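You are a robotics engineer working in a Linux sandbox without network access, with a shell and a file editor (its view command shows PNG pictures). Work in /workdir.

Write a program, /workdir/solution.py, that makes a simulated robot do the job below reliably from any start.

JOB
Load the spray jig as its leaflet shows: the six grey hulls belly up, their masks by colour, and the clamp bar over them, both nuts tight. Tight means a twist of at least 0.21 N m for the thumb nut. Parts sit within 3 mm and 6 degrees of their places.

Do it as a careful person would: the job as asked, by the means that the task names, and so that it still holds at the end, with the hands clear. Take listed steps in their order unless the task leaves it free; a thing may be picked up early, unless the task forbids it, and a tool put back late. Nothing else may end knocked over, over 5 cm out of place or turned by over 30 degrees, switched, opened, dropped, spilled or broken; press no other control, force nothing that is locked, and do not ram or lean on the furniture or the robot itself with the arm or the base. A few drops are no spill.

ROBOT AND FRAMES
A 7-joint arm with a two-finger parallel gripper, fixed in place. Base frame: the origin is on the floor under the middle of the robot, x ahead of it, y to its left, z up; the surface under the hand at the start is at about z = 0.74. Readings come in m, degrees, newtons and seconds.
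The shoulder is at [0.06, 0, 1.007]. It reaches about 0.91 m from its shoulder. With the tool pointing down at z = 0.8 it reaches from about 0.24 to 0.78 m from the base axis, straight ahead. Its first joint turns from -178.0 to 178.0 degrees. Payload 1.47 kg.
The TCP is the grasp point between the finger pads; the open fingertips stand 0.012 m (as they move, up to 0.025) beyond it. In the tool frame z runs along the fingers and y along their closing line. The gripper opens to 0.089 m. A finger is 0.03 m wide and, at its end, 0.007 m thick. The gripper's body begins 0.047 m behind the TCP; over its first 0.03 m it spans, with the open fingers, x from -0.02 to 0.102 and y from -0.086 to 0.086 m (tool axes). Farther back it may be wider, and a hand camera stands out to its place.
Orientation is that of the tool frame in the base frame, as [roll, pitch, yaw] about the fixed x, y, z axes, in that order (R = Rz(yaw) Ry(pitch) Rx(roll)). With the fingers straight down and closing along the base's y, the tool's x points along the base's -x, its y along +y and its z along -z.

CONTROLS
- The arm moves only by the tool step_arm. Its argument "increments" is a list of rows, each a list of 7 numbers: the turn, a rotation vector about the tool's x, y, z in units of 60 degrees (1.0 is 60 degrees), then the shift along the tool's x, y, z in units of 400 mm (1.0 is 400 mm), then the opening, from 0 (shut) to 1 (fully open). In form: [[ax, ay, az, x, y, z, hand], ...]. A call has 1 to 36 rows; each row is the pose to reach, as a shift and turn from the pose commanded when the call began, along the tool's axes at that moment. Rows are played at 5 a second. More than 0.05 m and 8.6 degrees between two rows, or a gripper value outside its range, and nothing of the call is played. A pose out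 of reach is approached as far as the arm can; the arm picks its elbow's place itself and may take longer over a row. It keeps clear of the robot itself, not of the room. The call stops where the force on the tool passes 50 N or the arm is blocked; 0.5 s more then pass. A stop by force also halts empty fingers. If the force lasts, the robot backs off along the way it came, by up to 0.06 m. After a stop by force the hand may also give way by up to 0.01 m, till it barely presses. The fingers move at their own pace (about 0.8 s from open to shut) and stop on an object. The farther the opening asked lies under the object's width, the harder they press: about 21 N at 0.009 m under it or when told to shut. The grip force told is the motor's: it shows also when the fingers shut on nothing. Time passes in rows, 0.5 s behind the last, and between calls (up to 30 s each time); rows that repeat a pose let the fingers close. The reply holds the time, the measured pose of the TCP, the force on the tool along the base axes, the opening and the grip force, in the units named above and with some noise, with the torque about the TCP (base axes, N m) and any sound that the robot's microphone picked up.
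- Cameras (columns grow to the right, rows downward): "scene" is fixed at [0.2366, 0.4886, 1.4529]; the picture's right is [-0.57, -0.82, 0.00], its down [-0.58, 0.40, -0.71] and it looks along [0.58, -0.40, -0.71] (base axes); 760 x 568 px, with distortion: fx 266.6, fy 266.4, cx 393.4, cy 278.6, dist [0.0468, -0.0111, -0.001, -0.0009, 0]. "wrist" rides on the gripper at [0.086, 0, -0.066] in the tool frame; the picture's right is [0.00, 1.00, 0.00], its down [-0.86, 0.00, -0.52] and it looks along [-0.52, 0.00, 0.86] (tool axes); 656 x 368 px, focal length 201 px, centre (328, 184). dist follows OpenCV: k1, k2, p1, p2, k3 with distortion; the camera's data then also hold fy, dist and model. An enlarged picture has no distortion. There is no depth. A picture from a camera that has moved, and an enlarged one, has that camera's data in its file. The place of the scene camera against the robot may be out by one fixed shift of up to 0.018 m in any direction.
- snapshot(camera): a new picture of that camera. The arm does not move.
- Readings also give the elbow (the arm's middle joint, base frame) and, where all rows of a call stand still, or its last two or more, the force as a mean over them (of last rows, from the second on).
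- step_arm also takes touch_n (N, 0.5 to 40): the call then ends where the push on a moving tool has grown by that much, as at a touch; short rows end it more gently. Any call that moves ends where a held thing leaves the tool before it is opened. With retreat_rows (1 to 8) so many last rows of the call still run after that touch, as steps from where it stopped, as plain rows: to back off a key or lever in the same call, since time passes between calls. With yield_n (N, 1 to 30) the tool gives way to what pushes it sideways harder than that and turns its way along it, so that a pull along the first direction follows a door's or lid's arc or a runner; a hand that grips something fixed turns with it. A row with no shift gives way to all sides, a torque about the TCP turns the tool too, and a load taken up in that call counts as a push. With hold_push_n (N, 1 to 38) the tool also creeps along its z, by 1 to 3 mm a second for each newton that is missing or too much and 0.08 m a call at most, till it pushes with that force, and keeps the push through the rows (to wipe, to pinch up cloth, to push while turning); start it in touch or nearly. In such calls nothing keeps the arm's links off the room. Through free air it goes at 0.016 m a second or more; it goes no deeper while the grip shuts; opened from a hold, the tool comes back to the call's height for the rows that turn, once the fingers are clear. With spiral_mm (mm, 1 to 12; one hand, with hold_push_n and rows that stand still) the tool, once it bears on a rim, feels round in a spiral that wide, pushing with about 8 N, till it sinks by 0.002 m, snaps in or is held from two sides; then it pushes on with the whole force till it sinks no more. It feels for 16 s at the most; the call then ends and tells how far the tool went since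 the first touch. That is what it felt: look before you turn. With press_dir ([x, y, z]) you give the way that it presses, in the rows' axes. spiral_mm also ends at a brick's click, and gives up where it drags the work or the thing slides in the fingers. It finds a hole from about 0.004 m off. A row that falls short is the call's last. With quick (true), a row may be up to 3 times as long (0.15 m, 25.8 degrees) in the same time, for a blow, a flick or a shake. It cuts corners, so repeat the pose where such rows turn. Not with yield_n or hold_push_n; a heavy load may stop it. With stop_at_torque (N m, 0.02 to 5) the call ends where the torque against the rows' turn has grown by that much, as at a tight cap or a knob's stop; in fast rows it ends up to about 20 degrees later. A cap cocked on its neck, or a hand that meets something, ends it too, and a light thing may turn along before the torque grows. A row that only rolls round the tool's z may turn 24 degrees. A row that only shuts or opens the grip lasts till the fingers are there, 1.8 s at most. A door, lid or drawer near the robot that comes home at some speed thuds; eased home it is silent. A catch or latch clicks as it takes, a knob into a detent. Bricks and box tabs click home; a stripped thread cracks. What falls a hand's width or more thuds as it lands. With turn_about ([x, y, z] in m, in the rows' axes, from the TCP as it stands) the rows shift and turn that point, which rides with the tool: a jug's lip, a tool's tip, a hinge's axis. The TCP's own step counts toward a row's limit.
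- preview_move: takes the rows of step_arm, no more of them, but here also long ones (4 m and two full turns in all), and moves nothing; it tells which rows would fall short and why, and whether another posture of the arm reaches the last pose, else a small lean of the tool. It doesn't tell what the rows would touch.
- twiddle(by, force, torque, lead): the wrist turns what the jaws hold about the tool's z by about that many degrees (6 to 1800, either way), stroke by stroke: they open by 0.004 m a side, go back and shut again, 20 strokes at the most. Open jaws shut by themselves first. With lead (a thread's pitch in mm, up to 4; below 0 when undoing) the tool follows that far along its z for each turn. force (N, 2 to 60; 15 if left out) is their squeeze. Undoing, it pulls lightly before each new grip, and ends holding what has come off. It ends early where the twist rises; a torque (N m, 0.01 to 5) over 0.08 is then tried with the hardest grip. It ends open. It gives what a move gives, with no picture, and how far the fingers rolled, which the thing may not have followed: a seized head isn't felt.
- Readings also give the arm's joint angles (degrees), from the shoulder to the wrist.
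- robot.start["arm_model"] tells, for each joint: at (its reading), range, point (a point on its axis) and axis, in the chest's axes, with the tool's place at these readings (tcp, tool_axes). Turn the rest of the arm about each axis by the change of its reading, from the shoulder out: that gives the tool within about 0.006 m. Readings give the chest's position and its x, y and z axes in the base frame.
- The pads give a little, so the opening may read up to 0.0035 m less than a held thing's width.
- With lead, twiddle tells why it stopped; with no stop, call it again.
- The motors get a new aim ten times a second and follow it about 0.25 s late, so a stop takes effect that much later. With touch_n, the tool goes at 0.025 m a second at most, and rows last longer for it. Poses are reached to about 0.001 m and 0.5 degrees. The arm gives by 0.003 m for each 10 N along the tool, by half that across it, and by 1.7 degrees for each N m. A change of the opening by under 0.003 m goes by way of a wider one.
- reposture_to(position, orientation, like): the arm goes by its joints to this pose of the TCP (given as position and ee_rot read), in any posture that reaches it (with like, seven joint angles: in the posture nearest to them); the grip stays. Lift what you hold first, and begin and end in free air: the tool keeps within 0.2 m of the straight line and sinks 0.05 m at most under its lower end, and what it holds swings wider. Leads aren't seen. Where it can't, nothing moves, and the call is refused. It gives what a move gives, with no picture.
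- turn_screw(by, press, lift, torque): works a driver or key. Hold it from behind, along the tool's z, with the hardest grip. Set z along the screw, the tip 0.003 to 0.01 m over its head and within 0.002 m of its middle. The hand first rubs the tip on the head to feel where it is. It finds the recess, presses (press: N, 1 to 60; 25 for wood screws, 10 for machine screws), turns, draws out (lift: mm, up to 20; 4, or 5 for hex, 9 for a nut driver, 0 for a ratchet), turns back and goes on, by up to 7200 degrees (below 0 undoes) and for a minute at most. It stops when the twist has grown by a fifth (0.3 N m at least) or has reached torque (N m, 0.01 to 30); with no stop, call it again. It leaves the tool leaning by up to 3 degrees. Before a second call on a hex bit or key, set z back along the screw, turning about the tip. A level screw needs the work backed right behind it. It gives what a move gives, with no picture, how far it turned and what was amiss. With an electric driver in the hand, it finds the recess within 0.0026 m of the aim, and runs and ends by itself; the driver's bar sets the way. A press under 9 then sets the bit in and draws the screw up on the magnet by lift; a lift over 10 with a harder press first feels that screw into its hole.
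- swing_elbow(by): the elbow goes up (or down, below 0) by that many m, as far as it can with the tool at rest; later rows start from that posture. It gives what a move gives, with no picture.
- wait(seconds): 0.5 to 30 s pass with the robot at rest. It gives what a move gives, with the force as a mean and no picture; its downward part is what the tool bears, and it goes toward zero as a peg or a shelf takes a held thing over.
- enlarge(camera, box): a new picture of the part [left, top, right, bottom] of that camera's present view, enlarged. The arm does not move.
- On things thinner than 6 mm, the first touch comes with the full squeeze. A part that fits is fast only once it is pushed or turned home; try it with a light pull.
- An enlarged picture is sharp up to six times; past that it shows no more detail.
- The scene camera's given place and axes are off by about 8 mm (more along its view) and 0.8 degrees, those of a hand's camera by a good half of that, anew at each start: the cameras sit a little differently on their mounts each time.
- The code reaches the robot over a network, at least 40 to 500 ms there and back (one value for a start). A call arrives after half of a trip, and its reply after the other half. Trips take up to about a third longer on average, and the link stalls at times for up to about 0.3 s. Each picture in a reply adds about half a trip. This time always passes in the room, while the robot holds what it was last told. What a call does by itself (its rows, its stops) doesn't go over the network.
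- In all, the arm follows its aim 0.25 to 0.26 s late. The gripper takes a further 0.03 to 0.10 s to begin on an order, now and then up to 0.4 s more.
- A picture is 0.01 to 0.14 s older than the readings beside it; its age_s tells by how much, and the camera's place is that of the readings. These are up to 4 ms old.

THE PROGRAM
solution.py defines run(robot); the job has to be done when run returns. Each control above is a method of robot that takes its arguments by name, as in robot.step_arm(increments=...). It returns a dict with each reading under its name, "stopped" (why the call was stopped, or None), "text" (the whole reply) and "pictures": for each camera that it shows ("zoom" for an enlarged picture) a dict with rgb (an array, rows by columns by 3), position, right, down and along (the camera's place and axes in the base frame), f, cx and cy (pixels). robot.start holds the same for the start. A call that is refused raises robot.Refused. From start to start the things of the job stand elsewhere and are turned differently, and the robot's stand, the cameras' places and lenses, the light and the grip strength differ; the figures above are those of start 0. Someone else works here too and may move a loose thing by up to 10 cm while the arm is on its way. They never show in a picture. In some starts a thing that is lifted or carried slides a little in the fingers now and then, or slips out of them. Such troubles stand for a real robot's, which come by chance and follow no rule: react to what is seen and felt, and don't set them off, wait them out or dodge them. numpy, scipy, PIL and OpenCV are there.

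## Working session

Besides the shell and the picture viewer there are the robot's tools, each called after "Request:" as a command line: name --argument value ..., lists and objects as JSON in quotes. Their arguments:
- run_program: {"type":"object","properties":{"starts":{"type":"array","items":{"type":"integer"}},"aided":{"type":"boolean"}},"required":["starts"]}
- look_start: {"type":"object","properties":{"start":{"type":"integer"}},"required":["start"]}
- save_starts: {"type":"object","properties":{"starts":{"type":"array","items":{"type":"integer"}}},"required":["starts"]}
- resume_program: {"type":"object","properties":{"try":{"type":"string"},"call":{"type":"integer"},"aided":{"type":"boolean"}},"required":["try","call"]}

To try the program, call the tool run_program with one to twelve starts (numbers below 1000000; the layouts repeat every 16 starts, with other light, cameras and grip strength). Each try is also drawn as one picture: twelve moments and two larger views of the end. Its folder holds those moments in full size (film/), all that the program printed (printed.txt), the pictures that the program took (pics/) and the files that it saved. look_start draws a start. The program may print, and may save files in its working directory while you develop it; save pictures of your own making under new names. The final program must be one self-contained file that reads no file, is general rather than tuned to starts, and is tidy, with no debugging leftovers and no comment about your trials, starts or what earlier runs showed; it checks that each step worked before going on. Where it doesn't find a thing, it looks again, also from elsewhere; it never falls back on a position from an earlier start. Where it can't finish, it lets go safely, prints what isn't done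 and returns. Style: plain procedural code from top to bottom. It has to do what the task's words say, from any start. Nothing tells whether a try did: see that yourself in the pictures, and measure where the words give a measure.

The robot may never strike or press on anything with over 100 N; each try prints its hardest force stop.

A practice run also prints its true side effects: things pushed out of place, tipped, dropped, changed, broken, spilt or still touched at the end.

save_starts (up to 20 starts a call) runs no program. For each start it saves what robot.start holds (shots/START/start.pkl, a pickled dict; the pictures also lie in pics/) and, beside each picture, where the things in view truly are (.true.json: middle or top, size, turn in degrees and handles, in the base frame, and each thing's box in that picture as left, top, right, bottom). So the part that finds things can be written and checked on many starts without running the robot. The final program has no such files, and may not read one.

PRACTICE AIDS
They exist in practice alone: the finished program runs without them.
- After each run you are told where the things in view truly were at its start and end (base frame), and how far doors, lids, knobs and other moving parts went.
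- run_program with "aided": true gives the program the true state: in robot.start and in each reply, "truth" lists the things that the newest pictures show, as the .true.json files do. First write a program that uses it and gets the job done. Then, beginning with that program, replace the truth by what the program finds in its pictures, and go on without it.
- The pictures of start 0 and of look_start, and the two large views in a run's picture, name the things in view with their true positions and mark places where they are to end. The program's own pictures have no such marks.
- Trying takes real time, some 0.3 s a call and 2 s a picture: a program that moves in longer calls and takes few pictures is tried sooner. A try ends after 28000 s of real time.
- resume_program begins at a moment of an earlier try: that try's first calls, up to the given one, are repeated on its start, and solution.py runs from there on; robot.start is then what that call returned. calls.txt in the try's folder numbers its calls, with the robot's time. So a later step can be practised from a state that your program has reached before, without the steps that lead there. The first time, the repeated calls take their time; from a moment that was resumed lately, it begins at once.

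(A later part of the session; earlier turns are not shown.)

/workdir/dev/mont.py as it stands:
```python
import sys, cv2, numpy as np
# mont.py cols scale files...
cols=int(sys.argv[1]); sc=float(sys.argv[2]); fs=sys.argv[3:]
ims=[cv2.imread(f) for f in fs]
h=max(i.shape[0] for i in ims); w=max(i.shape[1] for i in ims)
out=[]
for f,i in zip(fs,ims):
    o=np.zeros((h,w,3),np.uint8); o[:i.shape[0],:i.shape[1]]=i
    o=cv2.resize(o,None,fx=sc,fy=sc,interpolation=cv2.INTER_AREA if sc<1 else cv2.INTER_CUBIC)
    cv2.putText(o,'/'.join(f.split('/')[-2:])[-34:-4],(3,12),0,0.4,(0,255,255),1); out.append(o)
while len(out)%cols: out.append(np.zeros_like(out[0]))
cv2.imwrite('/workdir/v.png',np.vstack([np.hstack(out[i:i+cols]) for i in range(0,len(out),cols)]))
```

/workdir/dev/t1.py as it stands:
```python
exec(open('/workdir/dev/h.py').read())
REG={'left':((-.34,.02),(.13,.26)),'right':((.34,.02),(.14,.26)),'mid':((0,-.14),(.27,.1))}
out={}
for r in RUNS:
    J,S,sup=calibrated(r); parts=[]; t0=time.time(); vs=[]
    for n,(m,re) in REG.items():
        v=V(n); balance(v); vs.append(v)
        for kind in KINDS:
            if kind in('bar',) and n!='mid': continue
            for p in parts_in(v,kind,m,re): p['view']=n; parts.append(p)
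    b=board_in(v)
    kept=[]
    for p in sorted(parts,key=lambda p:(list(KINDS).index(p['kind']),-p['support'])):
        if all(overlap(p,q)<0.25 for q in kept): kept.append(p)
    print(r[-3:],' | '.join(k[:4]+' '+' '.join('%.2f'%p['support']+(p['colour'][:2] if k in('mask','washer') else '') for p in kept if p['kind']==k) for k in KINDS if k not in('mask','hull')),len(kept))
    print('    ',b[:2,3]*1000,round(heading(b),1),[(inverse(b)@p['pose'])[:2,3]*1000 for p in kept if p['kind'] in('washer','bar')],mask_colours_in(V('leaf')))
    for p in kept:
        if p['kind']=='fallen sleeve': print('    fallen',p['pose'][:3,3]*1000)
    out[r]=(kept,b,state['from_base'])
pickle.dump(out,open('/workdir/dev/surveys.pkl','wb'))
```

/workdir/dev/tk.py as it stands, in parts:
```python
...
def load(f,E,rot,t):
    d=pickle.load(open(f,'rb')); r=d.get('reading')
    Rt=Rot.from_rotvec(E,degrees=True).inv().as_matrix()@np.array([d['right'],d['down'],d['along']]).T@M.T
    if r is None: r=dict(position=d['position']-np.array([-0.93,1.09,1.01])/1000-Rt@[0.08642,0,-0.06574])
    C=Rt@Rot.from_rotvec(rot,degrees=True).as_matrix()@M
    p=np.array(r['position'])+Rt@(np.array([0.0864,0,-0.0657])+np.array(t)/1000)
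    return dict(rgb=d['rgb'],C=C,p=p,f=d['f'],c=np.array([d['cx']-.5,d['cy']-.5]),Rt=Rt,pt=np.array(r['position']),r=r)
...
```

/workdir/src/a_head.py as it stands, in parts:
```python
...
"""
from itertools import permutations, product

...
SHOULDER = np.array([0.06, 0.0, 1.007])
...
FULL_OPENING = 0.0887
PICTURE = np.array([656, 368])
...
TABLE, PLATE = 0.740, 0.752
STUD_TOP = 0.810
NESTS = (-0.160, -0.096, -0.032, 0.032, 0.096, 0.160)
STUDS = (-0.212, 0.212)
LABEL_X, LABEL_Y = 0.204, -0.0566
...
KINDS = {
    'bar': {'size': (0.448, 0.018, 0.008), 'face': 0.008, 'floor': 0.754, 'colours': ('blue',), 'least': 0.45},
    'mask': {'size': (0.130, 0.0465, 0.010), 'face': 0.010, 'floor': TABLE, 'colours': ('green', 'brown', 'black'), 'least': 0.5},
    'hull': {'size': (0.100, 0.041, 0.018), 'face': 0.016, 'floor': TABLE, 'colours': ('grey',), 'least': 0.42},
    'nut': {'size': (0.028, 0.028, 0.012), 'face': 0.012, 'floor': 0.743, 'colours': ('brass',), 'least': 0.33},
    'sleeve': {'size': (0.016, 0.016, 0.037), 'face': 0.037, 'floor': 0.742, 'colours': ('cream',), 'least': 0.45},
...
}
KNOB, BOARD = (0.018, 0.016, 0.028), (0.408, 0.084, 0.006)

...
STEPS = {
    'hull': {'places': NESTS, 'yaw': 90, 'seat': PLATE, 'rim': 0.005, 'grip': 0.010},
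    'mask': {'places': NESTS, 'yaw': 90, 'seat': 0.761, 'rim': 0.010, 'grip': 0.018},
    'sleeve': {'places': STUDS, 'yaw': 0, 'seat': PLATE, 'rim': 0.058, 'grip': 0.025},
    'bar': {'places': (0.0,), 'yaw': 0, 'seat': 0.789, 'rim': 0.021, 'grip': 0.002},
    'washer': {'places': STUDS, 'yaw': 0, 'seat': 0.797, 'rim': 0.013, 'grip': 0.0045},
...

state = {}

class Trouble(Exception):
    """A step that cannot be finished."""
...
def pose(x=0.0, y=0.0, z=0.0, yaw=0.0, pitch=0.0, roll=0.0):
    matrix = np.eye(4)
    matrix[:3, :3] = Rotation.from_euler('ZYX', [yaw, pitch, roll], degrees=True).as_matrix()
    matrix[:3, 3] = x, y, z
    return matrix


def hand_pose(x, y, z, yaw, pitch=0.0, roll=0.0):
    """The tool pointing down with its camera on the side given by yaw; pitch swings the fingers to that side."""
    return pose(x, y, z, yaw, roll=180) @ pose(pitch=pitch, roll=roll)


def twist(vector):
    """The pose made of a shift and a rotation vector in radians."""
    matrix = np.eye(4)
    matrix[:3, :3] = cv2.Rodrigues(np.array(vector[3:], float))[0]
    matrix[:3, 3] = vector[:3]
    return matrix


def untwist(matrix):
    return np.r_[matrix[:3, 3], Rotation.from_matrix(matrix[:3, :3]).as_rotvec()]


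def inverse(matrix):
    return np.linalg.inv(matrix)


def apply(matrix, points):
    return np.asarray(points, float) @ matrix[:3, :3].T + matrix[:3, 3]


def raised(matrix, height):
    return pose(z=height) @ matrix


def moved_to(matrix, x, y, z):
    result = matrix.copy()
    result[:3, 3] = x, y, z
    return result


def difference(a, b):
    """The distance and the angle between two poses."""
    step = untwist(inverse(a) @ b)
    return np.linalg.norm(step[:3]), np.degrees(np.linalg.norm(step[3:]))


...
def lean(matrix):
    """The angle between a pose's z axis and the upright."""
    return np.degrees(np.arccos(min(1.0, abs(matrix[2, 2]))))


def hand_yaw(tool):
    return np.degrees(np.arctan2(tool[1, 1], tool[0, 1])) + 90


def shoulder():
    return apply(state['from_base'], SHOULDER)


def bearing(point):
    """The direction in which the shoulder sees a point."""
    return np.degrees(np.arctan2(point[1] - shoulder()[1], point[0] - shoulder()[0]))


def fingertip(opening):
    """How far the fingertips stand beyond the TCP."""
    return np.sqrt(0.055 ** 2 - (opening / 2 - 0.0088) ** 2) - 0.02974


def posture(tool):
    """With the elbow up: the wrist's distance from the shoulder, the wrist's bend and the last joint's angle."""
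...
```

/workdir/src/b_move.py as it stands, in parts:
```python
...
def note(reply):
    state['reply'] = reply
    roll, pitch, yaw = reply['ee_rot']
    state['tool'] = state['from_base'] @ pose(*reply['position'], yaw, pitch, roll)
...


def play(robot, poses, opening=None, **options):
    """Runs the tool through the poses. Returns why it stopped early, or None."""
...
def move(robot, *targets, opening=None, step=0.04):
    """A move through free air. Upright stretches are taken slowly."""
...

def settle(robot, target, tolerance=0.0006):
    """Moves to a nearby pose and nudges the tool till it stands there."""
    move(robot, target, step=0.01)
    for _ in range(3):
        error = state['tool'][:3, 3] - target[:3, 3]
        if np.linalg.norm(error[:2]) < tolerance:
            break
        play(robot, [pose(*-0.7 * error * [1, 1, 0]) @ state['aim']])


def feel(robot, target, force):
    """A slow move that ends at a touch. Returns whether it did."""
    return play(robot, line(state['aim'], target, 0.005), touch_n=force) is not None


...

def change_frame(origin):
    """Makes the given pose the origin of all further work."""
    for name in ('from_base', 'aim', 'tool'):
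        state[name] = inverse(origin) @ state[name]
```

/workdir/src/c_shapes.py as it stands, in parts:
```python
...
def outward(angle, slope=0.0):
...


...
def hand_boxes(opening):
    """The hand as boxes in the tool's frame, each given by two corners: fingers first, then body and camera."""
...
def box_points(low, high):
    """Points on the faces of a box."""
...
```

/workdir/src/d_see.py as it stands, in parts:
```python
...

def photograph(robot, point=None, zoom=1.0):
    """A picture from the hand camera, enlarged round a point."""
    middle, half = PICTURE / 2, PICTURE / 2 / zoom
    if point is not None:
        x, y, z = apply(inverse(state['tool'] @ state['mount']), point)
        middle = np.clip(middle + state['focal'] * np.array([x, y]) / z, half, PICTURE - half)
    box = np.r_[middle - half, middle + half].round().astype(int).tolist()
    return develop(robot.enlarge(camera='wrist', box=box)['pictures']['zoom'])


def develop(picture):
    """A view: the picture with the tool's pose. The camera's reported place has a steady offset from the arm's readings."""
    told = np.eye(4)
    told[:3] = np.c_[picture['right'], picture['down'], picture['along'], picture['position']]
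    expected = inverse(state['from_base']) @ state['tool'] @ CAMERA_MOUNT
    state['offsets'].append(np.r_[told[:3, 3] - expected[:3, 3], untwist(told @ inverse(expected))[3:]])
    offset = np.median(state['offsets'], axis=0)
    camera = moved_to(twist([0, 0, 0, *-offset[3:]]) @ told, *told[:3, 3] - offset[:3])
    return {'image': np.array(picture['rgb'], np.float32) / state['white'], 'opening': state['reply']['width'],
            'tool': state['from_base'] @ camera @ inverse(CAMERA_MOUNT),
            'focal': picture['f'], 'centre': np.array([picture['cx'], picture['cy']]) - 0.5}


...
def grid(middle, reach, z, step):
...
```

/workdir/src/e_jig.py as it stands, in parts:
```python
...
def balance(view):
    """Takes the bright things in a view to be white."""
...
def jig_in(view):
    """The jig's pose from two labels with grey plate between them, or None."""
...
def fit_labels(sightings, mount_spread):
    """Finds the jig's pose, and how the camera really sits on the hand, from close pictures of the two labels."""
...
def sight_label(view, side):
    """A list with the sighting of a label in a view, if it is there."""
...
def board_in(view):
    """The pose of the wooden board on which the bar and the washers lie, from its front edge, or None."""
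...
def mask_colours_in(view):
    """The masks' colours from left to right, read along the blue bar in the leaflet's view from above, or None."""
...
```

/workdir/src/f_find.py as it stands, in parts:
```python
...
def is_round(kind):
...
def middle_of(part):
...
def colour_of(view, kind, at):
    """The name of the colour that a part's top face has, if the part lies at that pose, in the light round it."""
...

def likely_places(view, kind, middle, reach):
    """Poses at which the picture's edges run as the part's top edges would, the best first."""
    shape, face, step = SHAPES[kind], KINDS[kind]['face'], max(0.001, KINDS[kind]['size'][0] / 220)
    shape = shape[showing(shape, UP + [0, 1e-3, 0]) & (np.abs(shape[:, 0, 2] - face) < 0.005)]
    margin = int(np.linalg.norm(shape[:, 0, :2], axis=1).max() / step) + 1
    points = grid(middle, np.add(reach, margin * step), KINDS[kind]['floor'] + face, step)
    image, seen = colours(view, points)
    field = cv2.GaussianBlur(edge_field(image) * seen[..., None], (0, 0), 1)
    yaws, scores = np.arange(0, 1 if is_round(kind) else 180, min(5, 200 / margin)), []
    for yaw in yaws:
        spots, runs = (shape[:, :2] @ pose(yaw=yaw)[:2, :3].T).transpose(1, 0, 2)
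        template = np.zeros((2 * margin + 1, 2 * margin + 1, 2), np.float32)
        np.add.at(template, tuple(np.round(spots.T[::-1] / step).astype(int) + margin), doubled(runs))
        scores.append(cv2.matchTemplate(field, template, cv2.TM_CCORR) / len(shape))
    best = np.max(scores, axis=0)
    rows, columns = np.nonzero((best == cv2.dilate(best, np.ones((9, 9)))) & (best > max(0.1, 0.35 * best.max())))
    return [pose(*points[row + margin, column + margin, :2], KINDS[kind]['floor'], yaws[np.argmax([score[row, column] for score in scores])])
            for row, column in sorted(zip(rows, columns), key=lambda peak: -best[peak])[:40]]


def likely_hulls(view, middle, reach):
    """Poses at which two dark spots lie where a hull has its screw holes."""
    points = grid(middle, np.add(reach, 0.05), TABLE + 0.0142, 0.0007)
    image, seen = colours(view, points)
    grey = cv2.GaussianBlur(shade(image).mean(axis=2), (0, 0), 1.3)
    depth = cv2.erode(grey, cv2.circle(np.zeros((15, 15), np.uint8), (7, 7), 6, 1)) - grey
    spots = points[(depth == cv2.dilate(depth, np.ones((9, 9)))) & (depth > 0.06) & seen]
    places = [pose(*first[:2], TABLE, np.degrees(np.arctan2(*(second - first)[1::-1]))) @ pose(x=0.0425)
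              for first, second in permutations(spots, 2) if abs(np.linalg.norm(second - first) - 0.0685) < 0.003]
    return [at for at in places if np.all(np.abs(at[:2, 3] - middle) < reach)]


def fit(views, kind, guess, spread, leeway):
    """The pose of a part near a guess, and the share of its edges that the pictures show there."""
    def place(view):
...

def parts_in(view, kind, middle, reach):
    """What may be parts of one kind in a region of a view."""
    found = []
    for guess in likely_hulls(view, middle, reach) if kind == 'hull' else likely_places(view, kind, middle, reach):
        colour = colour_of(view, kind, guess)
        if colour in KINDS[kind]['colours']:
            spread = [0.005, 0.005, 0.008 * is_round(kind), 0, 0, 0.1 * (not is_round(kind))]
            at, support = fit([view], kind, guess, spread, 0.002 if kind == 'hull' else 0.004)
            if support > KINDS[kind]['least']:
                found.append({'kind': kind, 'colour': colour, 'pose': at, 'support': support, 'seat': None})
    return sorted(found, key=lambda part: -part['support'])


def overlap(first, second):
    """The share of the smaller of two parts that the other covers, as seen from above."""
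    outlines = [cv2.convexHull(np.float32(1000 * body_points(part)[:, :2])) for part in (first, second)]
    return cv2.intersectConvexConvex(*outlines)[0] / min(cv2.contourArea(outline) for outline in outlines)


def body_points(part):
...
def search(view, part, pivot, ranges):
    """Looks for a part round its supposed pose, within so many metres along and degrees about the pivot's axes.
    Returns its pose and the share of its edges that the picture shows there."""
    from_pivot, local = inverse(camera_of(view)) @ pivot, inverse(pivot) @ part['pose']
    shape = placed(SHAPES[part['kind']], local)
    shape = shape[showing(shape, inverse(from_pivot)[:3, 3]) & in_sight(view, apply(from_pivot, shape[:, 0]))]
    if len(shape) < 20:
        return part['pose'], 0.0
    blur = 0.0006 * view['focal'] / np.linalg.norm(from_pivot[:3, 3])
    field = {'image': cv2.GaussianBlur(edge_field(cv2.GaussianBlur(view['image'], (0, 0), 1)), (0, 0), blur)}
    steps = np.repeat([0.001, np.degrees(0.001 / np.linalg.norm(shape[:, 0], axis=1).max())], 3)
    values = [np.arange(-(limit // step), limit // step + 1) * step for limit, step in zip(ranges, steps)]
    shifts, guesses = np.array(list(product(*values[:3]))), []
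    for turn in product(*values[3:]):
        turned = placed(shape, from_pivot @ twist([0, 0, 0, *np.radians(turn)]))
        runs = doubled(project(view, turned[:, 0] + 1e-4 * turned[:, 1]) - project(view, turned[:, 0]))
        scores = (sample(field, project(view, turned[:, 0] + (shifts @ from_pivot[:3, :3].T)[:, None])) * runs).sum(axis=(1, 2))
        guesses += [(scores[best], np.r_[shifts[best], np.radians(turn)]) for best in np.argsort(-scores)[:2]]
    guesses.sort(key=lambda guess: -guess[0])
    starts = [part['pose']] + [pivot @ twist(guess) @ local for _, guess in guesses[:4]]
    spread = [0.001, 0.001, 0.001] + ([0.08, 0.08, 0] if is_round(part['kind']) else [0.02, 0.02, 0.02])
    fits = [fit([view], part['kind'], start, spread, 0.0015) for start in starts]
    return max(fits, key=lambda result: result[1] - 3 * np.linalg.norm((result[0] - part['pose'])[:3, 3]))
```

```bash
cd /workdir; python - <<'E'
s=open('src/f_find.py').read()
s=s.replace('''    fits = [fit([view], part['kind'], start, spread, 0.0015) for start in starts]
    return max(fits, key=lambda result: result[1] - 3 * np.linalg.norm((result[0] - part['pose'])[:3, 3]))
''','''    best, _ = max((fit([view], part['kind'], start, spread, 0.0015) for start in starts), key=lambda result: result[1])
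    return fit([view], part['kind'], best, spread, 0.001)
''')
s=s.replace('''def likely_places(view, kind, middle, reach):''','''def likely_places(view, kind, middle, reach, floor):''').replace("KINDS[kind]['floor'] + face, step)","floor + face, step)").replace(":2], KINDS[kind]['floor'], yaws[",":2], floor, yaws[")
s=s.replace("def likely_hulls(view, middle, reach):","def likely_hulls(view, middle, reach, floor):").replace("TABLE + 0.0142, 0.0007","floor + BELLY, 0.0007").replace("pose(*first[:2], TABLE,","pose(*first[:2], floor,")
old=s[s.index('def parts_in'):s.index('def overlap')]
new='''def parts_in(view, kind, middle, reach, floor):
    """What may be parts of one kind in a region of a view, the clearest first."""
    found = []
    for guess in likely_hulls(view, middle, reach, floor) if kind == 'hull' else likely_places(view, kind, middle, reach, floor):
        colour = colour_of(view, kind, guess)
        if colour in KINDS[kind]['colours']:
            spread = [0.005, 0.005, 0.008, 0, 0, 0] if is_round(kind) else [0.005, 0.005, 0.0005, 0, 0, 0.1]
            at, support = fit([view], kind, guess, spread, 0.002 if kind == 'hull' else 0.004)
            if support > KINDS[kind]['least']:
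                found.append({'kind': kind, 'colour': colour, 'pose': at, 'support': support, 'seat': None})
    return sorted(found, key=lambda part: -part['support'])


'''
s=s.replace(old,new); open('src/f_find.py','w').write(s)

s=open('src/d_see.py').read()
old=s[s.index('def photograph'):s.index('def develop')]
new='''def photograph(robot, points=None, margin=0.0):
    """A view from the hand camera, enlarged so that it takes in the points and a margin round them."""
    middle, half = PICTURE / 2, PICTURE / 2
    if points is not None:
        points = apply(inverse(state['tool'] @ state['mount']), points)
        low, high = ((points[:, :2] + side * margin) / np.maximum(points[:, 2:], 0.01) * state['focal'] + middle for side in (-1, 1))
        low, high = np.clip(low.min(axis=0), 0, PICTURE), np.clip(high.max(axis=0), 0, PICTURE)
        half = half * max(1 / 6, *(high - low) / PICTURE)
        middle = np.clip((low + high) / 2, half, PICTURE - half)
    box = np.r_[middle - half, middle + half].round().astype(int).tolist()
    return develop(robot.enlarge(camera='wrist', box=box)['pictures']['zoom'])


'''
s=s.replace(old,new); open('src/d_see.py','w').write(s)

s=open('src/a_head.py').read()
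s=s.replace("KNOB, BOARD = (0.018, 0.016, 0.028), (0.408, 0.084, 0.006)","KNOB, BOARD, BELLY = (0.018, 0.016, 0.028), (0.408, 0.084, 0.006), 0.0142")
s=s.replace("STUD_TOP = 0.810\n","")
s=s.replace('''state = {}''','''# Ways of working: the line along which the hand crosses the bench, the least height of what it carries,
# and how far above a part it stops to look.
LANE, CARRY, HOVER = -0.05, 0.822, 0.045
THREAD_PITCH, STROKE, TIGHT = 0.001, 264, 0.30

state = {}''')
open('src/a_head.py','w').write(s)

s=open('src/b_move.py').read()
old=s[s.index('def settle'):s.index('def feel')]
new='''def settle(robot, target, length=0.0):
    """Moves to a nearby pose and nudges the tool till both ends of a thing of that length stand true."""
    move(robot, target, step=0.01)
    for _ in range(4):
        shift, turn = (state['tool'] - target)[:3, 3] * [1, 1, 0], untwist(state['tool'] @ inverse(target))[5]
        if np.linalg.norm(shift) + abs(turn) * length / 2 < 0.0005 + length / 1500:
            break
        play(robot, [moved_to(twist([0, 0, 0, 0, 0, -0.7 * turn]) @ state['aim'], *state['aim'][:3, 3] - 0.7 * shift)])


'''
s=s.replace(old,new)
s=s.replace('''def change_frame''','''def hang(tool):
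    """How far the fingers, and what they hold, reach below the TCP."""
    held = state['held']
    return 0.03 if held is None else tool[2, 3] - body_points({**held, 'pose': tool @ held['grip']})[:, 2].min()


def travel(robot, target, opening=None):
    """Goes up, along the lane with the hand upright, and out to the target. A target close by is reached directly."""
    way = [state['aim'], target]
    distance, angle = difference(*way)
    if distance > 0.05 or angle > 20:
        way[1:1] = [hand_pose(np.clip(end[0, 3], -0.36, 0.36), LANE, end[2, 3], hand_yaw(end)) for end in way]
        height = CARRY + max(hang(tool) for tool in way)
        way = [raised(tool, max(0, height - tool[2, 3])) for tool in way] + [target]
    move(robot, *way, opening=opening)


def change_frame''')
open('src/b_move.py','w').write(s)
E
cat > src/g_survey.py <<'E'
# ---------------------------------------------------------------- getting to know the bench

def look_from(robot, station, points=None, margin=0.0):
    travel(robot, station, FULL_OPENING)
    play(robot, [state['aim']])
    return photograph(robot, points, margin)


def label_middle(side):
    return apply(state['jig'], [side * LABEL_X, LABEL_Y, PLATE])


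def find_jig(robot):
    """Looks round the robot till the jig shows, and makes it the origin."""
    move(robot, raised(state['aim'], max(0, 1.08 - state['aim'][2, 3])))
    for direction in (15, 50, -20, 85, -55, 120, -90):
        station = hand_pose(*(SHOULDER + 0.32 * outward(direction))[:2], 1.08, direction + 90, 20)
        orientation = Rotation.from_matrix(station[:3, :3]).as_euler('xyz', degrees=True)
        note(robot.reposture_to(position=station[:3, 3].tolist(), orientation=orientation.tolist(), like=[direction, -25, 0, 125, 0, 85, -105]))
        state['aim'] = state['tool']
        view = photograph(robot)
        balance(view)
        jig = jig_in(view)
        if jig is not None:
            change_frame(jig)
            return
    raise Trouble('the jig was not found')


def sight_labels_from_above(robot):
    move_up = hand_pose(0, -0.1, 0.98, 90)
    look = [look_from(robot, move_up, [label_middle(-1)], 0.04), photograph(robot, [label_middle(1)], 0.04)]
    return sight_label(look[0], -1) + sight_label(look[1], 1)


def measure_jig(robot):
    """Fixes the jig's pose, and the camera's on the hand, from pictures of the labels from several sides."""
    sightings = sight_labels_from_above(robot)
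    if len(sightings) == 2:
        fit_labels(sightings, 0.001)
    for side, turn, back, aside in ((-1, 90, -0.01, 0), (-1, -90, 0.07, 0.08), (1, -90, -0.01, 0), (1, 90, 0.07, -0.08)):
        label = label_middle(side)
        station = pose(*label[:2], 0.845, bearing(label) + turn) @ hand_pose(-back, -aside, 0, 0)
        sightings += sight_label(look_from(robot, station, [label], 0.04), side)
    return len(sightings) >= 5 and fit_labels(sightings, 1) > 0.5


def follow_jig(robot):
    """The jig is not fixed to the bench. If it has shifted, so have the parts in it."""
    sightings, before = sight_labels_from_above(robot), state['jig']
    if len(sightings) == 2:
        fit_labels(sightings, 0.001)
    for part in state['parts']:
        if part['seat'] is not None:
            part['pose'] = state['jig'] @ inverse(before) @ part['pose']


def read_leaflet(robot):
    """The seats that the leaflet shows, each with the kind and colour of its part."""
    panel = apply(LEAFLET, grid((0.135, 0.05), (0.08, 0.03), 0, 0.02).reshape(-1, 3))
    for station in (hand_pose(0.11, -0.01, 0.87, 0), hand_pose(0.135, -0.03, 0.88, 90, 25), hand_pose(0.09, -0.03, 0.90, 0)):
        masks = mask_colours_in(look_from(robot, station, panel, 0.01))
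        if masks:
            return [{'kind': kind, 'colour': masks[number] if kind == 'mask' else KINDS[kind]['colours'][0],
                     'pose': pose(place, 0, step['seat'], step['yaw'])}
                    for kind, step in STEPS.items() for number, place in enumerate(step['places'])]
    raise Trouble('the leaflet could not be read')


def survey(robot, attempt=0):
    """Finds the loose parts beside and in front of the jig. Each further attempt looks from somewhat elsewhere."""
    shift, found = pose(*0.025 * min(attempt, 1) * outward(140 * attempt)), []
    for station, middle, reach in ((hand_pose(0.28, 0.017, 0.97, 0, 22), (0.34, 0.02), (0.13, 0.26)),
                                   (hand_pose(0, -0.13, 0.97, 90), (0, -0.15), (0.27, 0.09)),
                                   (hand_pose(-0.28, 0.017, 0.97, 180, 22), (-0.34, 0.02), (0.13, 0.26))):
        corners = [(*np.add(middle, np.multiply(reach, signs)), TABLE) for signs in product((-1, 1), repeat=2)]
        view = look_from(robot, shift @ station, corners, 0.01)
        balance(view)
        found += [part for kind in KINDS for part in parts_in(view, kind, middle, reach, KINDS[kind]['floor'])]
        if state['board'] is None and middle[0] == 0:
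            state['board'] = board_in(view)
    state['parts'] = [part for part in state['parts'] if part['seat'] is not None]
    for part in sorted(found, key=lambda part: (list(KINDS).index(part['kind']), -part['support'])):
        if part['kind'] == 'fallen sleeve':
            part.update(kind='sleeve', pose=part['pose'] @ FALLEN)
        wanted = sum(matches(seat, part) for seat in state['seats']) - sum(matches(other, part) for other in state['parts'])
        if wanted and all(overlap(part, other) < 0.25 for other in state['parts']):
            state['parts'].append(part)


def matches(first, second):
    return (first['kind'], first['colour']) == (second['kind'], second['colour'])


def free_seats(kind):
    return [seat for seat in state['seats'] if seat['kind'] == kind and not any(part['seat'] is seat for part in state['parts'])]


E
cat > src/h_plan.py <<'E'
# ---------------------------------------------------------------- planning
# A plan names the tool's pose at the part, the opening with which it comes, and the width that it should find there.

def solids(leaving_out):
    """What stands on the bench and round it, as boxes: the pose of the underside, the size, and the rounding of the sides."""
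    jig, board = state['jig'], state['board']
    boxes = [(pose(y=0.372), (2, 0.2, 2), 0), (LEAFLET @ pose(0, 0.155, -0.3), (0.43, 0.31, 0.3), 0), (jig, (0.456, 0.14, PLATE), 0)]
    for side in (-1, 1):
        boxes += [(pose(side * 0.71), (0.4, 2, 0.8), 0), (pose(side * 0.69, 0.27), (0.4, 0.4, 1), 0),
                  (jig @ pose(y=side * 0.059), (0.33, 0.005, 0.777), 0), (jig @ pose(STUDS[side > 0]), (0.008, 0.008, 0.81), 0.004)]
        if board is not None:
            boxes += [(board @ pose(side * BOARD[0] / 4), (BOARD[0] / 2, *BOARD[1:]), 0),
                      (board @ pose(side * 0.13, 0.027), (0.012, 0.026, 0.014), 0), (board @ pose(side * 0.025, -0.027), (0.012, 0.026, 0.013), 0)]
    for part in state['parts']:
        if part is not leaving_out:
            size = KINDS[part['kind']]['size']
            boxes += [(part['pose'], size, size[0] / 2 * is_round(part['kind']))] + [(part['pose'], KNOB, 0)] * (part['kind'] == 'mask')
    return [(inverse(at @ pose(z=size[2] / 2)), np.array(size) / 2, rounding) for at, size, rounding in boxes]


def clearance(points, room):
    least = 1.0
    for into, half, rounding in room:
        beyond = np.abs(apply(into, points)) - half
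        least = min(least, np.maximum(np.hypot(*np.maximum(beyond[:, :2] + rounding, 0).T) - rounding, beyond[:, 2]).min())
    return least


@lru_cache
def hand_points(*openings):
    return np.vstack([box_points(*box) for box in hand_boxes(openings[0])] + [box_points(*box) for box in hand_boxes(openings[1])[[0, 3]]])


def crowding(tool, opening, width, room):
    """A cost for how near the hand comes to other things while its fingers go from one opening to another."""
    points = apply(tool, hand_points(opening, width))
    gap = min(clearance(points, room), 2 * (points[:, 2].min() - TABLE))
    return np.inf if gap < 0.001 else max(0, 1 - gap / 0.005)


def strain(tool):
    """A cost for how awkward a pose is for the arm."""
    span, bend, wrist = posture(tool)
    if tool[2, 2] > -0.55 or not 0.17 < span < 0.628 or bend < 22 or abs(wrist) > 148:
        return np.inf
    return lean(tool) / 10 + (wrist / 120) ** 4 + max(0, span - 0.61) * 50 + max(0, 30 - bend) / 8


def holds(part, most_pitch):
    """The poses in which the fingers can close on a part: strain, tool, width, and the part's pose as it is taken."""
    kind, found = part['kind'], []
    length, width, height = KNOB if kind == 'mask' else KINDS[kind]['size']
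    yaw_step, pitch_step = (15, 10) if is_round(kind) else (90 if kind == 'mask' else 180, 5)
    for at in [part['pose']] + [part['pose'] @ pose(z=height, roll=180)] * is_round(kind):
        for yaw, pitch in product(range(0, 360, yaw_step), range(-most_pitch, most_pitch + 1, pitch_step)):
            tool, across = at @ hand_pose(0, 0, STEPS[kind]['grip'], yaw, pitch), length if yaw % 180 else width
            if tool[2, 2] < -0.55 and abs(tool[2, 1]) < 0.4:
                # The more the fingers slant, the nearer to their lower corner they take the part.
                edge = 0.015 * np.clip(np.arcsin(tool[2, 0]) / (np.pi / 4), -1, 1)
                tool = raised(tool @ pose(edge, 0, -fingertip(across)), (0.015 - abs(edge)) * abs(tool[2, 0]) - 0.005)
                found.append((strain(tool), tool, across, at))
    return sorted(found, key=lambda hold: hold[0])


def best_goal(goals, grip, width, room):
    """Of several poses for a held part, the easiest to set it down in, and the cost of that."""
    least, best = np.inf, None
    for cost, number in sorted((strain(goal @ inverse(grip)), number) for number, goal in enumerate(goals)):
        if cost < least:
            cost += crowding(goals[number] @ inverse(grip), width + 0.009, width, room)
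        if cost < least:
            least, best = cost, goals[number]
    return least, best


def carrying_plan(part, goals, most_pitch):
    """The easiest grasp with which a part can be taken to one of the goals, or None."""
    room, least, best = solids(part), np.inf, None
    for cost, tool, width, at in holds(part, most_pitch) if goals else []:
        if cost >= least:
            break
        extra, lift, play_room = min((crowding(raised(tool, lift), width + play_room, width, room) + 200 * lift + 0.6 * (play_room < 0.01), lift, play_room)
                                     for lift, play_room in product((0, 0.002, 0.004, 0.006)[:2 + 2 * (part['kind'] != 'hull')], (0.013, 0.006)))
        if cost + extra < least:
            cost += extra + best_goal(goals, inverse(raised(tool, lift)) @ at, width, room)[0]
            if cost < least:
                least, best = cost, {'tool': raised(tool, lift), 'opening': width + play_room, 'width': width, 'pose': at}
    return best


def seat_poses(part):
    """The poses in which a part would be in place. A nut goes on with the wrist wound back, ready to turn."""
    kind = part['kind']
    turns = range(0, 360, 15 if is_round(kind) else 360 if kind == 'hull' else 180)
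    return [state['jig'] @ seat['pose'] @ pose(yaw=turn) for seat in free_seats(kind) if matches(seat, part) for turn in turns]


def free_spots(part):
    """Poses in which a part can be set aside: the bar's on its board, the others' on bare bench within easy reach."""
    if part['kind'] == 'bar':
        return [] if state['board'] is None else [state['board'] @ pose(0, 0.027, 0.014, turn) for turn in (0, 180)]
    room, spots = solids(part), []
    for x, y in grid((0, -0.04), (0.39, 0.15), 0, 0.03).reshape(-1, 3)[:, :2]:
        distance = np.hypot(*(x, y) - shoulder()[:2])
        for turn in range(-90, 91, 45) if part['kind'] == 'hull' else range(0, 360, 45):
            spot = pose(x, y, TABLE, bearing((x, y)) + turn)
            points = body_points({**part, 'pose': spot})
            if 0.33 < distance < 0.6 and points[:, 1].min() > -0.235:
                gap = clearance(points, room)
                spots += [(distance - 10 * min(gap, 0.03), spot)] * int(gap > 0.012)
    return [spot for _, spot in sorted(spots, key=lambda spot: spot[0])[:60]]


def seating_plan(part):
    return carrying_plan(part, seat_poses(part), {'hull': 30, 'mask': 50, 'sleeve': 50, 'washer': 20}.get(part['kind'], 0))


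def regrasping_plan(part):
    return carrying_plan(part, free_spots(part), {'hull': 30, 'bar': 0}.get(part['kind'], 50))


def dragging_plan(part):
    """For a part that is too far off to be gripped: where the shut fingers press on it, and how far they draw it in."""
    if part['kind'] not in ('hull', 'mask'):
        return None
    room, plans = solids(part), []
    top = apply(part['pose'], [0, 0, BELLY if part['kind'] == 'hull' else KNOB[2]])
    side = np.sign(top[0])
    for turn, slant, x, y in product((0, 10, 20, 30), (30, 40, 50), (0.30, 0.33, 0.36, 0.39), (-0.06, 0, 0.06, 0.12)):
        tool = pose(*top, -side * turn, roll=slant) @ hand_pose(0, 0, 0, 90 - 90 * side)
        tool = tool @ pose(0, np.sign(tool[2, 1]) * 0.006, -fingertip(0))
        pull = np.array([side * x - top[0], y - top[1], 0])
        distance = np.hypot(*(top + pull - shoulder())[:2])
        cost = strain(tool) + strain(pose(*pull) @ tool) + 100 * max(0, distance - 0.62) + 5 * np.linalg.norm(pull)
        if pull[1] < -0.04 and cost < np.inf:
            plans.append((cost, tool, pull))
    for _, tool, pull in sorted(plans, key=lambda plan: plan[0]):
        way = [pose(*pull * share) for share in np.linspace(0, 1, 8)]
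        if (clearance(np.vstack([apply(shift, body_points(part)) for shift in way[2:]]), room) > 0.008
                and all(crowding(shift @ tool, 0.0, 0.0, room) < 0.5 for shift in way)):
            return {'tool': tool, 'opening': 0.0, 'pull': pull}
    return None


def choose(kind):
    """The part to deal with next and how: straight to its seat if that can be, and the nearest first."""
    loose = sorted((part for part in state['parts'] if part['seat'] is None), key=lambda part: np.linalg.norm(middle_of(part) - shoulder()))
    due = [part for part in loose if part['kind'] == kind]
    if not due:
        raise Trouble(f'no loose {kind} was found')
    in_the_way = sorted((part for part in loose if part['kind'] != kind), key=lambda part: np.linalg.norm(middle_of(part) - middle_of(due[0])))
    for way, part in [*product((seating_plan, regrasping_plan, dragging_plan), due), *product([regrasping_plan], in_the_way[:2])]:
        plan = way(part)
        if plan:
            return part, way, plan
    raise Trouble(f'no {kind} can be reached')


E
sed -i 's/^from itertools import/from functools import lru_cache\nfrom itertools import/' src/a_head.py
cat > dev/t4.py <<'E'
exec(open('/workdir/dev/h.py').read())
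out=pickle.load(open('/workdir/dev/surveys.pkl','rb'))
masks=['green','brown','black','brown','green','black']
for r,(kept,b,fb) in out.items():
    if len(sys.argv)>1 and r[-3:] not in sys.argv[1:]: continue
    state.update(from_base=fb,jig=np.eye(4),board=b,parts=[],held=None)
    state['seats']=[{'kind': kind, 'colour': masks[number] if kind == 'mask' else KINDS[kind]['colours'][0],'pose': pose(place, 0, step['seat'], step['yaw'])} for kind, step in STEPS.items() for number, place in enumerate(step['places'])]
    for p in kept:
        if p['kind']=='fallen sleeve':
            if p['pose'][1,3]>-.1: continue
            p.update(kind='sleeve',pose=p['pose']@FALLEN)
        elif is_round(p['kind']) and p['kind']!='washer': p['pose'][2,3]=.746 if abs(p['pose'][0,3])<.21 and p['pose'][1,3]>b[1,3]-.05 else .74
        elif p['kind']=='washer': p['pose'][2,3]=.753
        state['parts'].append(p)
    row=[]; t0=time.time(); worst=0
    try:
      for kind in STEPS:
        for _ in range(14):
            if not free_seats(kind): break
            t1=time.time(); part,way,plan=choose(kind); worst=max(worst,time.time()-t1); T=plan['tool']; tag=part['kind'][0]
            if way is dragging_plan: part['pose']=pose(*plan['pull'])@part['pose']; row.append('%sDRAG%d(%d)'%(tag,lean(T),np.linalg.norm(plan['pull'])*1000)); continue
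            grip=inverse(T)@plan['pose']
            c,g=best_goal(seat_poses(part) if way is seating_plan else free_spots(part),grip,plan['width'],solids(part))
            part['pose']=g; U=g@inverse(grip)
            if way is seating_plan: part['seat']=min(free_seats(kind),key=lambda s:np.linalg.norm((s['pose']-g)[:3,3]))
            row.append('%s%s%s%s:%d>%d'%(tag,'' if way is seating_plan else 'ASIDE','~%d'%lean(T) if lean(T)>2 else '','!' if plan['opening']-plan['width']<.01 else '',posture(T)[2],posture(U)[2]))
    except Trouble as e: row.append(str(e))
    print(r[-3:],'%.0fs/%.1f'%(time.time()-t0,worst),*row,flush=True)
E
sed -i "s/parts_in(v,kind,m,re)/parts_in(v,kind,m,re,KINDS[kind]['floor'])/" dev/t1.py; timeout 550 python dev/t4.py
```

```text
100 22s/1.6 h~4:146>-2 h:127>3 h:121>-9 h:115>10 hDRAG30(192) hASIDE:-48>89 hASIDE:-90>0 hASIDE:0>0 hASIDE:0>0 hASIDE:0>0 hASIDE:0>0 hASIDE:0>0 hASIDE:0>0 hASIDE:0>0 m:54>-3 m:50>-16 m:59>17 m:60>3 m~20:-52>-107 m~35:-49>124 s:-2>-6 s:-5>7 b:-89>-89 w:-3>-67 w:4>68 n:2>-6 n:-3>7
101 24s/1.2 h:138>2 h:138>-5 h:130>9 h:100>17 hASIDE~10:-61>-103 hASIDE:90>0 hASIDE:0>0 hASIDE:0>0 hASIDE:0>0 hASIDE:0>0 hASIDE:0>0 hASIDE:0>0 hASIDE:0>0 hASIDE:0>0 m:49>2 m:47>-12 m:60>23 m:62>9 m:61>17 m~15:144>63 s:15>-1 s:-14>-3 b:-77>-83 w:8>-61 w:17>71 n:-1>-1 n:5>-3
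102 34s/2.5 h:-5>-9 h:130>-18 h:126>7 h:129>-1 hASIDE:-81>-90 hASIDE:89>0 hASIDE:0>0 hASIDE:0>0 hASIDE:0>0 hASIDE:0>0 hASIDE:0>0 hASIDE:0>0 hASIDE:0>0 hASIDE:0>0 m:28>7 m:45>-25 m:48>16 m:51>-1 m:53>-9 m~5:55>-21 s~10:-2>-1 s:-5>-7 b:82>84 w:-3>58 w:-14>-67 nASIDE~9:1>-10 n:0>-1 nASIDE~9:9>0 n:0>-7
103 24s/1.2 h:-82>-1 h:-65>5 h:122>-8 h:107>-15 hASIDE~25:93>0 hASIDE:0>0 hASIDE:0>0 hASIDE:0>0 hASIDE:0>0 hASIDE:0>0 hASIDE:0>0 hASIDE:0>0 hASIDE:0>0 hASIDE:0>0 m:39>5 m:50>-21 m:51>11 m:59>-1 m~20:-48>109 mDRAG50(271) m:42>-15 s:26>2 s:-6>3 b:83>84 w:-3>63 w:-11>-72 n:1>2 n:-2>3
106 27s/1.5 h:-30>2 h:122>-5 h:111>9 h:125>17 hASIDE~10:-63>103 hASIDE:-90>0 hASIDE:0>0 hASIDE:0>0 hASIDE:0>0 hASIDE:0>0 hASIDE:0>0 hASIDE:0>0 hASIDE:0>0 hASIDE:0>0 m:48>2 m:56>-12 m:60>23 m:63>9 m:69>17 m~25:142>52 s:0>-1 s:0>-3 b:-78>-83 w:7>-61 w:16>71 n:-4>-1 nASIDE~9:-4>10 n:0>-3
107 32s/1.9 h:-3>-27 h:133>-18 h:126>-9 h:123>0 hASIDE:-62>-90 hASIDE:89>0 hASIDE:0>0 hASIDE:0>0 hASIDE:0>0 hASIDE:0>0 hASIDE:0>0 hASIDE:0>0 hASIDE:0>0 hASIDE:0>0 m:16>0 m:31>-34 m:41>10 m:56>71 m:-38>80 m~10:143>48 s~39:29>-144 s:-4>3 b:65>76 w~10:-16>40 w:-35>-71 nASIDE~19:-4>0 n:0>3 nASIDE~9:-9>-10 n:15>5
108 28s/1.8 h:35>2 h:21>-5 h:118>9 h:132>17 hASIDE~4:-67>-97 hASIDE:89>0 hASIDE:0>0 hASIDE:0>0 hASIDE:0>0 hASIDE:0>0 hASIDE:0>0 hASIDE:0>0 hASIDE:0>0 hASIDE:0>0 m:48>2 m:51>-12 m:60>23 m:62>9 m:68>17 m~20:147>57 s:0>-1 s:0>-3 b:-81>-83 w:4>-61 w:13>71 n:38>-1 nASIDE~9:-3>0 n:0>-3
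109 31s/1.7 h:143>-20 h:125>-11 h:119>8 hASIDE:-6>-90 h:90>-1 hASIDE:-57>90 hASIDE:-90>0 hASIDE:0>0 hASIDE:0>0 hASIDE:0>0 hASIDE:0>0 hASIDE:0>0 hASIDE:0>0 hASIDE:0>0 m:26>8 m:21>-28 m:54>-1 m:30>18 m:52>-11 m!:53>-20 s:-7>-4 s:-1>-4 b:79>83 w~20:-1>37 w~10:-11>-51 nASIDE~9:2>-10 n:0>-4 nASIDE~9:9>0 n:0>-4
110 25s/1.3 h:129>0 h:117>-7 h:110>-15 h:104>-21 hASIDE:-70>90 hASIDE:-90>0 hASIDE:0>0 hASIDE:0>0 hASIDE:0>0 hASIDE:0>0 hASIDE:0>0 hASIDE:0>0 hASIDE:0>0 hASIDE:0>0 m:28>0 m:49>-28 m:50>7 m:50>-7 m~15:-43>99 m~40:-71>128 s:-5>-1 s:6>-2 b:75>78 w:-12>57 w:-21>-76 n:-5>-1 n:-4>-2
111 28s/1.5 h:122>-16 h:126>-24 h:119>-7 h:121>0 hASIDE:-60>-90 hASIDE:89>45 hASIDE:45>45 hASIDE:45>45 hASIDE:45>45 hASIDE:45>45 hASIDE:45>45 hASIDE:45>45 hASIDE:45>45 hASIDE:45>45 m:30>0 m:35>-31 m:43>9 m:44>-7 m:52>-16 m~20:117>43 s:5>1 s:-3>-6 b:72>77 w:-19>53 w:-29>-73 n:-6>1 n:0>-6
```

```bash
cd /workdir; grep -A4 'hull0 above' runs/009_start1/log.txt runs/010_start[479]/log.txt | cut -c1-150; python dev/mont.py 2 1 runs/010_start1/hand{2,3,4}.png runs/009_start1/hull0_abovew.png
```

```text
runs/009_start1/log.txt:hull0 above t21 p[-159.9   -0.5  793.3] F[ 1.1 -0.2  0.6] T[ 0.01 -0.03 -0.04] w40.8 f20 q7 -169 e[ 0.1  -0.5   0.69 -0.   -0.
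runs/009_start1/log.txt-down       t23 p[-159.8    1.   783. ] F[0.4 0.9 0.3] T[0.03 0.02 0.01] w40.8 f20 q7 -170 e[ 0.1  -0.5   0.69 -0.   -0.1  -0.2
runs/009_start1/log.txt-   gap 2.4
runs/009_start1/log.txt-open       t25 p[-159.7    1.   782.9] F[ 0.5 -0.4 -0.3] T[ 0.02  0.01 -0.03] w49.7 f0 q7 -170 e[ 0.1  -0.5   0.69 -0.   -0.1 
runs/009_start1/log.txt-hull1 hover t34 p[-330.7  -86.5  808.5] F[ 0.3 -0.2  0. ] T[0.02 0.01 0.02] w54.0 f0 q7 -39 e[ 0.3  -0.5  -0.11 -0.1   0.03  0
--
runs/010_start4/log.txt:hull0 above t27 p[-160.02    0.21  792.8 ] F[ 0.14  0.14 -0.1 ] T[0.   0.03 0.  ] w40.9 f24 q7 -125 e[-0.02  0.21  0.3  -0.1  
runs/010_start4/log.txt-down       t28 p[-159.95    0.14  781.5 ] F[-0.35  0.78  0.3 ] T[-0.04  0.01  0.01] w40.9 f23 q7 -125 e[-0.02  0.21  0.3  -0.1
runs/010_start4/log.txt-   gap 1.0
runs/010_start4/log.txt-hull1 hover t41 p[-346.69  -68.24  808.9 ] F[0.07 0.49 0.1 ] T[ 0.   -0.04 -0.01] w54.3 f0 q7 -22 e[-0.21  1.06  0.4   0.2  -0
runs/010_start4/log.txt-down       t44 p[-345.63  -69.01  770.8 ] F[-0.    0.42 -0.1 ] T[-0.01  0.    0.02] w54.3 f0 q7 -20 e[ 0.85  0.28  2.3  -0.   
--
runs/010_start7/log.txt:hull0 above t33 p[-159.66   -0.14  791.8 ] F[-1.06 -0.64  0.4 ] T[ 0.01 -0.02  0.02] w41.0 f24 q7 -9 e[ 0.34 -0.14 -0.7   0.  
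runs/010_start7/log.txt-down       t34 p[-160.37    0.14  781.2 ] F[ 0.42 -0.57  0.3 ] T[-0.02  0.01 -0.01] w41.0 f25 q7 -10 e[ 0.34 -0.14 -0.7   0.  
runs/010_start7/log.txt-   gap 0.7
runs/010_start7/log.txt-hull1 hover t43 p[-350.51  -89.73  809.3 ] F[ 0.14 -0.42  1.1 ] T[-0.03  0.04 -0.01] w54.1 f0 q7 -78 e[ 0.21 -0.64  0.8   0.12
runs/010_start7/log.txt-down       t45 p[-350.8   -89.45  768.2 ] F[-0.49  0.21  0.1 ] T[-0.01  0.01  0.  ] w54.1 f0 q7 -80 e[-0.07 -0.35 -0.3   0.12 
--
runs/010_start9/log.txt:hull0 above t33 p[-160.09    0.28  793.1 ] F[ 0.99  0.28 -0.4 ] T[0.01 0.   0.  ] w40.8 f27 q7 -119 e[-0.09  0.28  0.6   0.   
runs/010_start9/log.txt-down       t34 p[-160.23    0.28  781.5 ] F[-0.07  0.35  0.6 ] T[-0.03 -0.02  0.02] w40.8 f28 q7 -118 e[-0.09  0.28  0.6   0. 
runs/010_start9/log.txt-   gap 1.0
runs/010_start9/log.txt-hull1 hover t46 p[-303.35  -81.6   807.9 ] F[-0.78  0.07 -0.1 ] T[ 0.    0.   -0.01] w54.1 f0 q7 -11 e[ 0.   -0.28 -0.6  -0.1 
runs/010_start9/log.txt-down       t48 p[-303.07  -81.46  768.7 ] F[ 0.28  0.14 -1.  ] T[ 0.    0.02 -0.01] w54.1 f0 q7 -8 e[ 0.28 -0.14  0.2  -0.2   
```

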